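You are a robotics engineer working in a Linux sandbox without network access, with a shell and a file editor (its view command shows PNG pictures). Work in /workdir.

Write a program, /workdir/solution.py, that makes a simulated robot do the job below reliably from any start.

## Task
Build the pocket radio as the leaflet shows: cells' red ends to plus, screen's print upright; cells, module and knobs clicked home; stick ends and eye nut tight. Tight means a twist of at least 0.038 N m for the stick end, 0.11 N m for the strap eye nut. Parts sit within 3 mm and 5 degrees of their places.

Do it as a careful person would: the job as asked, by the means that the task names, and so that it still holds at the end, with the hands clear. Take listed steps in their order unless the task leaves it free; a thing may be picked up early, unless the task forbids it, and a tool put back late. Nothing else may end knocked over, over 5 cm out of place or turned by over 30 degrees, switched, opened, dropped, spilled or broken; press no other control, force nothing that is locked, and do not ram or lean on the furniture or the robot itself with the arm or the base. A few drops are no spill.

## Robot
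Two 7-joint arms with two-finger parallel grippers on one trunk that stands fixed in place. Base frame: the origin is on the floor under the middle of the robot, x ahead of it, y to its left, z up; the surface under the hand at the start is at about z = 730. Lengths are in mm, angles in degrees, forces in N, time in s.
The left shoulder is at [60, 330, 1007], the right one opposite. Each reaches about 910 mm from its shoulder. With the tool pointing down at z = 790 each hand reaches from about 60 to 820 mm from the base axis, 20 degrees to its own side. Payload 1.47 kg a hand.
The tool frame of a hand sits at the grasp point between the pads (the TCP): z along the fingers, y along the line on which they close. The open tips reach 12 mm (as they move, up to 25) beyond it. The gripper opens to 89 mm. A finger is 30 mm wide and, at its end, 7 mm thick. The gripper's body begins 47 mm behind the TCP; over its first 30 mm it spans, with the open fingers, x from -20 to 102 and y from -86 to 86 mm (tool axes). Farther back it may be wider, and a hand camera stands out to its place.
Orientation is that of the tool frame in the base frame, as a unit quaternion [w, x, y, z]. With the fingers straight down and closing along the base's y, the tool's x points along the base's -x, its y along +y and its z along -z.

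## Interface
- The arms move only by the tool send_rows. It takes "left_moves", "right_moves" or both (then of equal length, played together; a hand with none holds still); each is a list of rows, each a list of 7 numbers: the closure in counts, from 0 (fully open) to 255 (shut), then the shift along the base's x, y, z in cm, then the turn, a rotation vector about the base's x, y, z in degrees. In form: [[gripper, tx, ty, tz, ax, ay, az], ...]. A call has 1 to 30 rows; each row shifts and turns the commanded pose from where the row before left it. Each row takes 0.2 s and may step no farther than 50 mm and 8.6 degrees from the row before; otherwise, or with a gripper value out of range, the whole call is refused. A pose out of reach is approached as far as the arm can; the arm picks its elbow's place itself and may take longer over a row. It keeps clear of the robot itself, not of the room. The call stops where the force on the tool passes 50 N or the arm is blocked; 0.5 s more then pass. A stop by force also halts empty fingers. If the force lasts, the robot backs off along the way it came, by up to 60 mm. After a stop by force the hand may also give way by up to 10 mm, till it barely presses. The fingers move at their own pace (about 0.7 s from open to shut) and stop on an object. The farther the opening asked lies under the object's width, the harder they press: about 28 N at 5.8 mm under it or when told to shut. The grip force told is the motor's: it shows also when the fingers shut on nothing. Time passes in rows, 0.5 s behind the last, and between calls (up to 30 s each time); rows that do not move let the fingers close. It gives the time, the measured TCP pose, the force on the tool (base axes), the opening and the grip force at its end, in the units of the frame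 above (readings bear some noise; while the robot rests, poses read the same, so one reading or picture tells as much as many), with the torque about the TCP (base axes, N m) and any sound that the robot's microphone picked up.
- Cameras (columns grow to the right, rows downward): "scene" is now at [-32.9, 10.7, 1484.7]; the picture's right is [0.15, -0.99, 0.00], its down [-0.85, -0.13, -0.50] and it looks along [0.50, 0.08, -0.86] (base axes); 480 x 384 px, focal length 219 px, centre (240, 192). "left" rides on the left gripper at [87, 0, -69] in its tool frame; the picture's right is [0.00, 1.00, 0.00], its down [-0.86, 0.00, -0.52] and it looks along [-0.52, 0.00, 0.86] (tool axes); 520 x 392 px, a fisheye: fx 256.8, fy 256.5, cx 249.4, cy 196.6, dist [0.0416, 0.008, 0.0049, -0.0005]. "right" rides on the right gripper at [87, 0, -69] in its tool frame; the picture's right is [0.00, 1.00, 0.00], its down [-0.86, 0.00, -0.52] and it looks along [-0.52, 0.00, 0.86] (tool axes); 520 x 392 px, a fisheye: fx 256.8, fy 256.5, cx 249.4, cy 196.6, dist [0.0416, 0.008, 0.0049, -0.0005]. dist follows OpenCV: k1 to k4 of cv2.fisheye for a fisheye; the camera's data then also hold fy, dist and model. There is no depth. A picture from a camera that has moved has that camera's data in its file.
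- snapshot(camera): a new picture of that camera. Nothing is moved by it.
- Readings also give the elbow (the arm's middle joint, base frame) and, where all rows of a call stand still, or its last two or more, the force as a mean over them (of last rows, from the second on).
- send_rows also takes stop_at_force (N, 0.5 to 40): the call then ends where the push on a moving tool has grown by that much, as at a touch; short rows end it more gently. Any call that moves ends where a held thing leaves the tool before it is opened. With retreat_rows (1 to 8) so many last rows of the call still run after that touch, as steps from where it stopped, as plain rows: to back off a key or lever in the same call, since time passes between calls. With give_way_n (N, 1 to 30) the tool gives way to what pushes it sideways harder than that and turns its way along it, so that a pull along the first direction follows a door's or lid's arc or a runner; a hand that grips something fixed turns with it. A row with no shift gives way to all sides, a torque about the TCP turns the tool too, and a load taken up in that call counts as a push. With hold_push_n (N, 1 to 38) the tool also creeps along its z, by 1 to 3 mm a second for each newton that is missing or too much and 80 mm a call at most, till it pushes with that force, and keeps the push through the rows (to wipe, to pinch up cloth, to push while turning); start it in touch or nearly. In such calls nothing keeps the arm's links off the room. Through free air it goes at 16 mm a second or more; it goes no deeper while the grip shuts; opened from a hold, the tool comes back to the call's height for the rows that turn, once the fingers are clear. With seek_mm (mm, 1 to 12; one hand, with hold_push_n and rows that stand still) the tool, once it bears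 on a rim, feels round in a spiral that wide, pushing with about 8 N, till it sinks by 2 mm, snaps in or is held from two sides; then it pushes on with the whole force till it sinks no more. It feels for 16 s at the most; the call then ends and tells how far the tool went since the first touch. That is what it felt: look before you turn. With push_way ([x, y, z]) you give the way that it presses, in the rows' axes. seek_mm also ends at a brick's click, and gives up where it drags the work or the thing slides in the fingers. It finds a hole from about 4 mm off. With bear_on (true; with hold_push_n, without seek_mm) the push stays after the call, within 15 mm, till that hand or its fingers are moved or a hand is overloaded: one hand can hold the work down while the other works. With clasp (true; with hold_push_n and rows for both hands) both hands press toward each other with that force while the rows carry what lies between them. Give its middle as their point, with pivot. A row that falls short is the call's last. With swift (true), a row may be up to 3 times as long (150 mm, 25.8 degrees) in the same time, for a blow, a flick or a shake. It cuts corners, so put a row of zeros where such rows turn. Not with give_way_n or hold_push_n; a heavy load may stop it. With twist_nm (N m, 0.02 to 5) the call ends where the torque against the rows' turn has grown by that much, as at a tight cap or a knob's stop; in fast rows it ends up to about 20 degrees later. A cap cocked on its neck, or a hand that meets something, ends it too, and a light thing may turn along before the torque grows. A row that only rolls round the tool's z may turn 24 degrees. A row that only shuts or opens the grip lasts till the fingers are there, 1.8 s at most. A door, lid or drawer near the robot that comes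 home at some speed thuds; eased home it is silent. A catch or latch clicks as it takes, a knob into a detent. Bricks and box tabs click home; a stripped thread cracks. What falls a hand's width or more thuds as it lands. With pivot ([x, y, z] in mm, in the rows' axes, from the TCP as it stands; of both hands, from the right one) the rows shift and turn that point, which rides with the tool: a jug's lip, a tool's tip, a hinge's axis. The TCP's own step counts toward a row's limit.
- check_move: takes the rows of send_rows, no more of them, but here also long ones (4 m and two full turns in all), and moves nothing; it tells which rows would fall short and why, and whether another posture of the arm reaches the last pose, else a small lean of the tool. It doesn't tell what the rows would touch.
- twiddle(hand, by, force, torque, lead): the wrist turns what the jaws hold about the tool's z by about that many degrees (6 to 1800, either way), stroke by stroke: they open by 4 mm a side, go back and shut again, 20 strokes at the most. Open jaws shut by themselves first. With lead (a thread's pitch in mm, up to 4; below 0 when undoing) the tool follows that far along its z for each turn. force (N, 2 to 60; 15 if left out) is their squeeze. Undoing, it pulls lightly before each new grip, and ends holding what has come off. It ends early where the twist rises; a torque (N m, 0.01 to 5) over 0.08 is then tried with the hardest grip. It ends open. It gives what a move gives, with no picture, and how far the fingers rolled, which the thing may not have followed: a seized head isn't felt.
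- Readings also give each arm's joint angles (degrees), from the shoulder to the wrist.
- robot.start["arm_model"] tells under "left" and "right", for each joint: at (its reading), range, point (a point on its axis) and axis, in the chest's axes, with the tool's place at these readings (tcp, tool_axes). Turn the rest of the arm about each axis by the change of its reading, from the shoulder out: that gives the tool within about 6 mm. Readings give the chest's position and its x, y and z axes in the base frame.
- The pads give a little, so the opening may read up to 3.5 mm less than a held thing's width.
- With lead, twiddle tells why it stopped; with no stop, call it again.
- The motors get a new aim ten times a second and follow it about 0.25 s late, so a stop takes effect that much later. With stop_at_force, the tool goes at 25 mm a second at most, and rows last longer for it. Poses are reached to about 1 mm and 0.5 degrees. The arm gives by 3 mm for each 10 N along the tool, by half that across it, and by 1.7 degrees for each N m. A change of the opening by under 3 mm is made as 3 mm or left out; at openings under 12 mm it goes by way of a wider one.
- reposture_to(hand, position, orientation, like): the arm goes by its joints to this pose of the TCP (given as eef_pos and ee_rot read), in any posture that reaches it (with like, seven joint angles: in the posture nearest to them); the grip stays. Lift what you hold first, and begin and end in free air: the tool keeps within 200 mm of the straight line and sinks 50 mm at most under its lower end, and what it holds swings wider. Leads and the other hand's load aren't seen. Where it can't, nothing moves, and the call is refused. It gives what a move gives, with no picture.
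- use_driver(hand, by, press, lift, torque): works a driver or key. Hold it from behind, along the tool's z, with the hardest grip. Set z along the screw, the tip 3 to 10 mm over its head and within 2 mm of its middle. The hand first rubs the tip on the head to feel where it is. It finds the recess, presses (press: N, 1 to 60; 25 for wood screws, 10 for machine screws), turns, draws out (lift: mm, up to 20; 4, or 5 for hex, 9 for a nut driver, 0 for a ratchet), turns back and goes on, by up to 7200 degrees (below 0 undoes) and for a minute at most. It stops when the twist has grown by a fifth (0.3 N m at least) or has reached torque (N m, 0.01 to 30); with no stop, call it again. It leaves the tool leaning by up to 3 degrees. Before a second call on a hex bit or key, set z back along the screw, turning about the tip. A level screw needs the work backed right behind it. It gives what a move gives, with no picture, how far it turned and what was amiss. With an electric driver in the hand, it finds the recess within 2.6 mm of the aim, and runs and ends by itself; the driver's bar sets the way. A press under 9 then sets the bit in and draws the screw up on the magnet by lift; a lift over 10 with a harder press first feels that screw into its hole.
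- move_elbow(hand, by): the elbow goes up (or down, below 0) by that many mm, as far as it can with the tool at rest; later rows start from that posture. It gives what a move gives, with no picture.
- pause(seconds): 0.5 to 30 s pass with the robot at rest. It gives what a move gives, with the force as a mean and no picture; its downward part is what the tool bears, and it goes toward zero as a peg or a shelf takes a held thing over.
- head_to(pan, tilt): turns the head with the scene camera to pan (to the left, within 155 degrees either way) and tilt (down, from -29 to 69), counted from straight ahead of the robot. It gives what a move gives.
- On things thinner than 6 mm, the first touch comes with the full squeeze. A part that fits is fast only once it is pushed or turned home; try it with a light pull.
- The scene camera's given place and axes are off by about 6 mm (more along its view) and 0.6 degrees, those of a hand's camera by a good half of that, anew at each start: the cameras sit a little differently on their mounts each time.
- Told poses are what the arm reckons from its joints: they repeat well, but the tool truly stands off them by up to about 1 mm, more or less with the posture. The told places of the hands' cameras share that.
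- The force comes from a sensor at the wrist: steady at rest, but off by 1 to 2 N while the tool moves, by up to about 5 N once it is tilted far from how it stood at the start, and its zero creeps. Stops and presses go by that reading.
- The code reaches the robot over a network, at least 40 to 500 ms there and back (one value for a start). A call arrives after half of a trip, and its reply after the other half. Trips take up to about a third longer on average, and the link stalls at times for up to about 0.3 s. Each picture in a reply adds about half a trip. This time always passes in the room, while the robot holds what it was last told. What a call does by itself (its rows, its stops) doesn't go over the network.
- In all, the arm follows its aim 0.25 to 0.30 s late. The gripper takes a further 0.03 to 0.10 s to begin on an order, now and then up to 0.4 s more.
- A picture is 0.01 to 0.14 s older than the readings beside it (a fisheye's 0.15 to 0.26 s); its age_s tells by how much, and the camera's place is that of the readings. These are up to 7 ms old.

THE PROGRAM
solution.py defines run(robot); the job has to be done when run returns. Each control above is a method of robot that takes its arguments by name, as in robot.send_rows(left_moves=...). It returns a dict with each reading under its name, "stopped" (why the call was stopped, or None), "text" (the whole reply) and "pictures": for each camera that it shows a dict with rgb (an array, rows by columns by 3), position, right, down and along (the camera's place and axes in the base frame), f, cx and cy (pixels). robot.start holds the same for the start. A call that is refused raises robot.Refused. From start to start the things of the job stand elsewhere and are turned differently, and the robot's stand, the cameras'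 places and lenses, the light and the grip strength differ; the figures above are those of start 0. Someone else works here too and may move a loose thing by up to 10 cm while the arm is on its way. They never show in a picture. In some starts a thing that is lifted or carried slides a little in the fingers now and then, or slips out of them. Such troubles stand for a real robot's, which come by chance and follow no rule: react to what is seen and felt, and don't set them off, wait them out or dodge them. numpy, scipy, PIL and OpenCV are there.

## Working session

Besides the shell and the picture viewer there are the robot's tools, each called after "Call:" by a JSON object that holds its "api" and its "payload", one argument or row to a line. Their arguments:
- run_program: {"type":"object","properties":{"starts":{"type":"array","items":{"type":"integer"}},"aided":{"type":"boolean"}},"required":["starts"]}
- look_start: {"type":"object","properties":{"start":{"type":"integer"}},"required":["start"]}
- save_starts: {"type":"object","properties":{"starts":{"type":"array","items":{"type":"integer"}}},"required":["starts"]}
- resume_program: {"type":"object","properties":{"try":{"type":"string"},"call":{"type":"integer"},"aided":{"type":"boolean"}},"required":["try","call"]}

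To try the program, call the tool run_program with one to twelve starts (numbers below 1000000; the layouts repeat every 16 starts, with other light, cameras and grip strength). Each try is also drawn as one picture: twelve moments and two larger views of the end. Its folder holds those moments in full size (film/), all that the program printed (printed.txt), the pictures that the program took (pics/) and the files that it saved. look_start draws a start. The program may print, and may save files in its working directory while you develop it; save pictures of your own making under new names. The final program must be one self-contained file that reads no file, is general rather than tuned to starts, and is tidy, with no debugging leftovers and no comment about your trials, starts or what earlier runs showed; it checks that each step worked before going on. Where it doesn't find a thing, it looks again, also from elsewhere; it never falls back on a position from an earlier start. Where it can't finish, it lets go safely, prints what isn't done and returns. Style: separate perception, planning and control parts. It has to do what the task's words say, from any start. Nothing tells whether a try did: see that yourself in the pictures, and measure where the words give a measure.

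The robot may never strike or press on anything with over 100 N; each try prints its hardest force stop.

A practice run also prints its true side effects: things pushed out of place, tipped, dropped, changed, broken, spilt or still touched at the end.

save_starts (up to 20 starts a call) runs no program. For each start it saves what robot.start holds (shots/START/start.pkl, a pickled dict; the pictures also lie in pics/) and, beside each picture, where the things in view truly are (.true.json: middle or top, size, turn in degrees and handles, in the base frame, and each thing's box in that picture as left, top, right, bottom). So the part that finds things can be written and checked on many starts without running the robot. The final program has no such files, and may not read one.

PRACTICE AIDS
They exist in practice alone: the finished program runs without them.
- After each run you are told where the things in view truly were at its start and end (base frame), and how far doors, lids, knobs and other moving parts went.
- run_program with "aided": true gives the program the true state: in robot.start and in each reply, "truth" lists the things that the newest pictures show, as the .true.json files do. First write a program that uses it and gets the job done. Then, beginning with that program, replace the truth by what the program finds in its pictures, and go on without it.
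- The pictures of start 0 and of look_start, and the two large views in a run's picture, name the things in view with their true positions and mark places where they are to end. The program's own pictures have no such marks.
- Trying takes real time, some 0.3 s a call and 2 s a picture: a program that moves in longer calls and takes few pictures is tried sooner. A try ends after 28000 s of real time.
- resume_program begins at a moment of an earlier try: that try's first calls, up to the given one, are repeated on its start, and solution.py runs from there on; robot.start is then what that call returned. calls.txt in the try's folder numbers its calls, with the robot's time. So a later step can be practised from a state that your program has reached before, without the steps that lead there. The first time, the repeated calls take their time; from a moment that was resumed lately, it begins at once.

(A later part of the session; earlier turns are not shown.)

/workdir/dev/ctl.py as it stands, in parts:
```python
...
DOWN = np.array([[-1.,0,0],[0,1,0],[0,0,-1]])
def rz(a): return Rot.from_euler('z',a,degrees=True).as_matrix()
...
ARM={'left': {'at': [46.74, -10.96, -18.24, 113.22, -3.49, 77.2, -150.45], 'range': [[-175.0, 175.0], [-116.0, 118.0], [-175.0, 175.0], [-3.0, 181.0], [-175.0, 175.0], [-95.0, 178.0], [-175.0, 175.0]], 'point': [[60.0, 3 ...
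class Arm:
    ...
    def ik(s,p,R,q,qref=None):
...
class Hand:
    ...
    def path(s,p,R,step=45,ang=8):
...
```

View /workdir/pics/a.png

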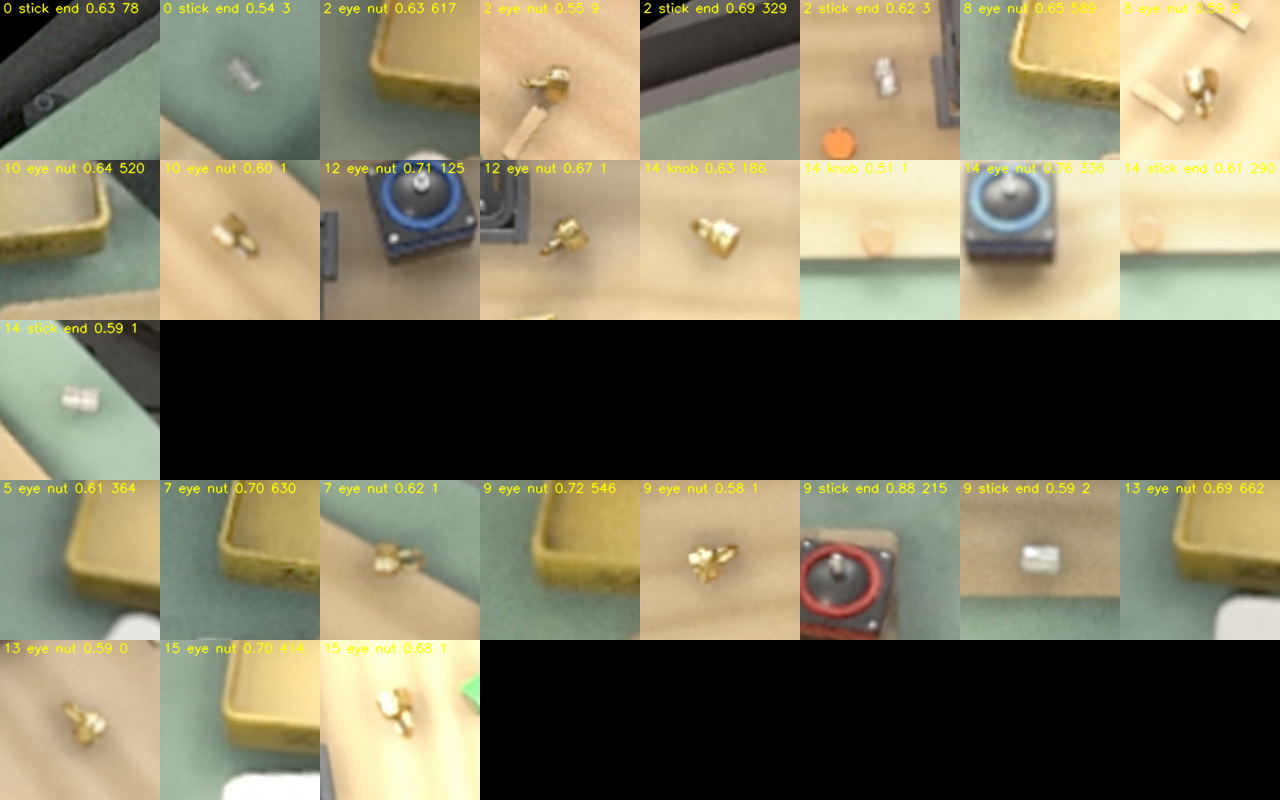

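```bash
cd /workdir && cut -c1-330 runs/007_start0/printed.txt | grep -v "fine\|^   TRUE" | head -48; grep -n "seek" runs/007_start0/solution.py | head; ls runs/007_start0/*.pkl | xargs -n1 -d'\n' basename | tr '\n' ' '
cat > /tmp/t.py <<'E'
import sys; sys.path.insert(0,'/workdir/dev')
exec(open('/workdir/dev/ctl.py').read())
A=Arm(ARM['left'],np.array([0,0,1007.]))
for z in (760,850,900):
  for d in (170,200,230,600,680,700,710,715,720,730):
    q,e=A.ik(np.array([60+d,330,z]),rz(90)@DOWN,[0,10,0,120,0,50,-90]); print(z,d,q.round(),round(e*300,1))
E
python3 /tmp/t.py
```

```text
   jump [-24.0, -34.0, 0.0, 151.0, 0.0, 64.0, -84.0] 0.0 got [-23.1, -34.3, -0.8, 150.6, -0.5, 63.8, -83.4] e [-0.2 -0.1 -0.4] [0.  0.  0.1] None
   jump [-24.0, -34.0, -0.0, 151.0, -0.0, 64.0, -84.0] 0.0 got [-23.0, -34.5, -1.0, 150.7, -0.4, 63.7, -83.6] e [-0.7  0.  -0.2] [ 0.1 -0.2 -0.1] None
   jump [38.0, -2.0, -0.0, 131.0, -0.0, 51.0, -142.0] 0.0 got [34.5, -1.7, 4.1, 130.6, 0.0, 51.3, -141.4] e [-0.4  1.1  0.2] [-0.2  0.   0. ] None
   jump [43.0, -9.0, -12.0, 141.0, 71.0, 42.0, 67.0] 0.0 got [37.6, -8.4, -6.5, 140.8, 71.3, 42.8, 67.1] e [ 0.1 -0.2  0.5] [ 0.2 -0.  -0.1] None
26 r go [382.1, -58.2, 897.2] e [0.0, 0.0, 0.0] F [0.4, 0.3, -1.8] T [-0.02, 0.05, -0.03] w 20.4 0.1 {'stopped': 'stopped in row 12 (right hand): the force on the tool passed its limit at 52 N (the readings are from after the stop) (hand on the other arm); the commanded pose is now the measured one', 'stops so far': '1, the hard
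   jump [-24.0, -34.0, -0.0, 151.0, -0.0, 64.0, -84.0] 0.0 got [-22.9, -34.6, -1.0, 150.7, -0.5, 63.6, -83.4] e [ 0.  -0.1  0.2] [ 0.  -0.3  0. ] None
   jump [24.0, -25.0, 0.0, 153.0, -0.0, 52.0, -156.0] 0.0 got [26.3, -25.1, -2.2, 152.9, -1.0, 52.1, -155.0] e [ 0.4 -0.1 -0.3] [-0.2 -0.1  0. ] None
== lithium cell
   jump [32.0, -35.0, 0.0, 165.0, 0.0, 50.0, -83.0] 0.0 got [32.4, -34.5, -0.4, 164.7, -0.5, 49.8, -82.7] e [-0.1 -0.2 -0.2] [ 0.1 -0.2 -0.1] None
64 l gripped [285.0, 190.3, 769.6] e [0.0, 0.3, -0.3] F [-0.2, 0.1, 0.2] T [0.0, -0.02, 0.0] w 18.1 27.9 {'stops so far': '1, the hardest at 52 N'}
   jump [38.0, -1.0, 0.0, 132.0, -0.0, 49.0, -52.0] 0.0 got [35.6, -0.6, 2.4, 132.0, 0.3, 48.6, -52.2] e [-0.2 -0.3  0. ] [-0.1  0.2 -0.2] None
77 l touch 6.2 [401.2, 63.1, 781.1] e [0.0, 0.0, 0.0] F [-0.5, 0.4, -0.9] T [-0.05, -0.06, -0.01] w 18.1 27.9 {'stopped': "stopped in row 15 (left hand): TOUCH", 'stops so far': '1, the hardest at 52 N'}
80 l push12 [401.8, 62.8, 774.4] e [0.0, 0.0, 0.0] F [-4.6, 2.6, 10.8] T [-0.06, 0.01, -0.02] w 18.1 28.4 {'heard': 'snap', 'stops so far': '1, the hardest at 52 N'}
   dz -0.5
82 l push22 [401.9, 62.6, 774.3] e [0.0, 0.0, 0.0] F [-8.7, 5.8, 21.9] T [-0.01, 0.09, -0.02] w 18.1 27.6 {'stops so far': '1, the hardest at 52 N'}
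   dz -0.6
== lithium cell
   jump [33.0, -50.0, -18.0, 171.0, -16.0, 58.0, -172.0] 0.004 got [33.7, -50.5, -18.3, 171.5, -16.7, 58.5, -171.2] e [-0.3 -0.1 -0.1] [ 0.1 -0.1  0.1] None
105 l gripped [270.4, 264.0, 770.4] e [0.4, 0.0, 0.5] F [-0.2, 0.0, -0.1] T [0.03, -0.02, 0.01] w 18.1 27.9 {'stops so far': '1, the hardest at 52 N'}
   jump [45.0, 8.0, 0.0, 121.0, -0.0, 51.0, -45.0] 0.0 got [44.2, 8.1, 1.0, 121.4, -0.2, 50.4, -44.8] e [ 0.2 -0.1  0.3] [-0.1 -0.1 -0.2] None
119 l touch 13.4 [400.8, -12.6, 788.3] e [0.0, 0.0, 0.0] F [-0.3, 0.2, 0.2] T [0.0, -0.03, 0.01] w 18.1 27.7 {'stopped': "stopped in row 11 (left hand): TOUCH", 'stops so far': '1, the hardest at 52 N'}
123 l push8 [401.8, -13.3, 780.2] e [0.0, 0.0, 0.0] F [-0.2, 0.0, -0.2] T [-0.05, -0.06, 0.02] w 18.1 27.3 {'stopped': 'stopped in row 8 (left hand): it sank and bears again, or is held from two sides; the commanded pose is now the measured one', 'the left tool went since the first touch': [0.8, -0.6, -7.8], 'stops so far': '1, 
   dz 5.3
126 l push12 [401.7, -13.5, 775.5] e [0.0, 0.0, 0.0] F [-5.0, 5.1, 13.4] T [-0.08, 0.07, -0.04] w 18.1 28.2 {'heard': 'snap', 'stops so far': '1, the hardest at 52 N'}
   dz 0.6
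128 l push22 [401.7, -13.7, 775.1] e [0.0, 0.0, 0.0] F [-7.3, 7.4, 20.7] T [0.09, 0.12, -0.03] w 18.1 28.0 {'stops so far': '1, the hardest at 52 N'}
   dz 0.2
   jump [-24.0, -34.0, 0.0, 151.0, 0.0, 64.0, -84.0] 0.0 got [-23.1, -34.3, -0.7, 150.5, -0.6, 64.0, -83.7] e [-0.7 -0.1 -0.1] [ 0.   0.3 -0.2] None
== link module
   jump [27.0, -1.0, 0.0, 135.0, -0.0, 46.0, -49.0] 0.0 got [25.2, -0.6, 2.0, 134.9, -0.1, 45.9, -48.7] e [ 0.2  0.5 -0.2] [-0.1  0.2  0. ] None
158 r gripped [436.7, -137.7, 778.7] e [-0.3, -0.7, 0.5] F [0.1, -0.3, 0.2] T [0.06, 0.0, -0.01] w 23.9 27.9 {'stops so far': '1, the hardest at 52 N'}
   jump [40.0, 20.0, 0.0, 105.0, -0.0, 55.0, 40.0] 0.0 got [41.6, 19.8, -1.4, 105.3, 0.7, 54.9, 39.8] e [-0.2  0.1 -0.6] [0.  0.1 0. ] None
173 r touch 3.4 [478.7, 25.6, 784.6] e [0.0, 0.0, 0.0] F [0.0, 0.0, -0.1] T [0.02, 0.02, -0.01] w 23.9 28.0 {'stopped': "stopped in row 16 (right hand): TOUCH", 'stops so far': '1, the hardest at 52 N'}
184 r push8 [476.8, 22.9, 783.1] e [0.0, 0.0, 0.0] F [-0.2, -0.1, 1.5] T [0.0, -0.01, -0.01] w 23.9 27.9 {'stopped': 'stopped in row 8 (right hand): it sank and bears again, or is held from two sides; the commanded pose is now the measured one', 'the right tool went since the first touch': [-1.7, -2.7, 0.3], 'stops so far': '1, 
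   dz 1.9
186 r push20 [478.1, 24.5, 781.3] e [0.0, 0.0, 0.0] F [-6.3, -5.0, 19.9] T [-0.22, 0.27, 0.02] w 23.9 27.8 {'heard': 'snap', 'stops so far': '1, the hardest at 52 N'}
   dz 0.1
== screen board
   jump [10.0, -5.0, 0.0, 140.0, -0.0, 45.0, -88.0] 0.0 got [15.4, -4.8, -5.5, 139.6, -0.3, 45.2, -87.8] e [-0.1 -0.2  0.1] [ 0.3  0.2 -0.1] None
200 r gripped [455.5, -260.3, 769.8] e [0.3, -0.1, -0.1] F [-0.1, 0.0, 0.1] T [0.01, -0.01, -0.01] w 20.8 27.9 {'stops so far': '1, the hardest at 52 N'}
   jump [42.0, 11.0, 0.0, 118.0, -0.0, 51.0, 132.0] 0.0 got [41.5, 11.0, 0.7, 117.5, -0.3, 51.5, 132.1] e [-0.2 -0.1  0.1] [-0.1 -0.1  0.3] None
213 r touch 0.3 [430.7, 5.6, 788.2] e [0.0, 0.0, 0.0] F [-0.4, -0.5, 0.7] T [0.09, -0.03, 0.01] w 20.8 27.8 {'stopped': "stopped in row 22 (right hand): TOUCH", 'stops so far': '1, the hardest at 52 N'}
215 r push4 [431.1, 5.7, 787.9] e [0.0, 0.0, 0.0] F [-0.9, -1.2, 3.7] T [0.2, 0.0, 0.03] w 20.8 27.9 {'stops so far': '1, the hardest at 52 N'}
   dz 0.0
== throttle gimbal
   jump [29.0, -21.0, -0.0, 155.0, -0.0, 46.0, -98.0] 0.0 got [30.3, -21.4, -1.4, 155.5, -0.7, 45.8, -97.2] e [-0.3  0.3 -0.3] [ 0.1 -0.1 -0.2] None
235 r gripped [338.8, -176.3, 782.6] e [-0.2, -0.3, 0.2] F [-0.1, -0.2, 0.0] T [0.04, -0.01, 0.0] w 0.0 22.2 {'stops so far': '1, the hardest at 52 N'}
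   jump [44.0, 24.0, 0.0, 99.0, -0.0, 57.0, -46.0] 0.0 got [43.1, 24.4, 1.2, 98.5, -0.6, 57.1, -45.6] e [ 0.2  0.8 -0.6] [0.  0.  0.2] None
116:    def job(H,t,yaw0,yaw1,w,zt,goal,zfoot,f,off=(0,0),seek=0,top=741):
124:        if seek and H.p[2]-g[2]>seek: H.push(8,seek_mm=3); print('   dz %.1f'%(H.p[2]-g[2]))
128:    job(L,cs[0],cs[0]['yaw']+180,90,18,3.5,(-42,37.6),746,(12,22),seek=8)
129:    job(L,cs[1],cs[1]['yaw']+180,90,18,3.5,(-42,-37.6),746,(12,22),seek=8)
131:    t=get('link module')[0]; job(Rr,t,t['yaw']-90,180,24,12,(35.5,0),744,(20,),seek=3)
132:    t=get('screen board')[0]; job(Rr,t,t['yaw']+180,90,20,3.5,(-12.5,0),759,(4,),off=(20,0),seek=3)
133:    t=get('throttle gimbal')[0]; job(Rr,t,t['yaw']-90,-90,46,18,(29,44),744,(5,),seek=3)
134:    t=get('pitch gimbal')[0]; job(Rr,t,t['yaw']-90,-90,46,18,(29,-44),744,(5,),seek=3)
136:    t=get('radio face shell')[0]; job(L,t,t['yaw']+90,0,26,1,(0,0),776.5,(6,12),off=(-24,0),seek=3,top=770.5)
snap_01_left_fingerside.pkl snap_02_left_fingerfront.pkl snap_03_left_above.pkl snap_04_left_held.pkl snap_05_left_touch.pkl snap_06_left_done.pkl snap_07_left_above.pkl snap_08_left_held.pkl snap_09_left_touch.pkl snap_10_left_done.pkl snap_11_right_above.pkl snap_12_right_held.pkl snap_13_right_touch.pkl snap_14_right_done.pkl snap_15_right_above.pkl snap_16_right_held.pkl snap_17_right_touch.pkl snap_18_right_done.pkl snap_19_right_above.pkl snap_20_right_held.pkl snap_21_right_touch.pkl snap_22_right_done.pkl snap_23_right_above.pkl snap_24_right_held.pkl snap_25_right_touch.pkl snap_26_right_done.pkl snap_27_right_all.pkl snap_28_left_above.pkl snap_29_left_held.pkl snap_30_left_touch.pkl snap_31_left_done.pkl 760 170 [  0. -52.   0. 178.   0.  41. -90.] 156.4
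760 200 [  0. -27.   0. 178.   0.  23. -90.] 61.3
760 230 [  0. -17.   0. 177.   0.  20. -90.] 0.0
760 600 [  0.  40.   0.  95.  -0.  44. -90.] 0.0
760 680 [  0.  57.   0.  66.  -0.  58. -90.] 0.0
760 700 [  0.  63.   0.  55.  -0.  63. -90.] 0.0
760 710 [ -0.  67.   0.  48.  -0.  66. -90.] 0.0
760 715 [ -0.  69.   0.  43.  -0.  68. -90.] 0.0
760 720 [ -0.  72.   0.  37.  -0.  71. -90.] 0.0
760 730 [ -0.  77.   0.  29.  -0.  74. -90.] 5.0
850 170 [  0. -68.   0. 178.   0.  66. -90.] 40.5
850 200 [  0. -53.   0. 177.   0.  56. -90.] 0.0
850 230 [  0. -42.   0. 172.   0.  50. -90.] 0.0
850 600 [  0.  32.   0.  93.  -0.  55. -90.] 0.0
850 680 [  0.  50.   0.  63.  -0.  68. -90.] 0.0
850 700 [ -0.  57.   0.  50.  -0.  73. -90.] 0.0
850 710 [ -0.  62.   0.  42.  -0.  77. -90.] 0.0
850 715 [ -0.  65.   0.  35.  -0.  80. -90.] 0.0
850 720 [ -0.  72.   0.  23.  -0.  85. -90.] 1.1
850 730 [ -0.  64.   0.  38.  -0.  78. -90.] 11.1
900 170 [  0. -70.   0. 174.   0.  76. -90.] 0.0
900 200 [  0. -58.   0. 171.   0.  68. -90.] 0.0
900 230 [  0. -48.   0. 167.   0.  62. -90.] 0.0
900 600 [  0.  28.   0.  90.  -0.  62. -90.] 0.0
900 680 [  0.  48.   0.  57.  -0.  75. -90.] 0.0
900 700 [ -0.  57.   0.  42.  -0.  81. -90.] 0.0
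900 710 [ -0.  67.   0.  23.  -0.  90. -90.] 0.3
900 715 [ -0.  64.   0.  29.  -0.  87. -90.] 5.0
900 720 [ -0.  60.   0.  38.  -0.  82. -90.] 9.7
900 730 [ -0.  59.   0.  40.  -0.  80. -90.] 18.0
```

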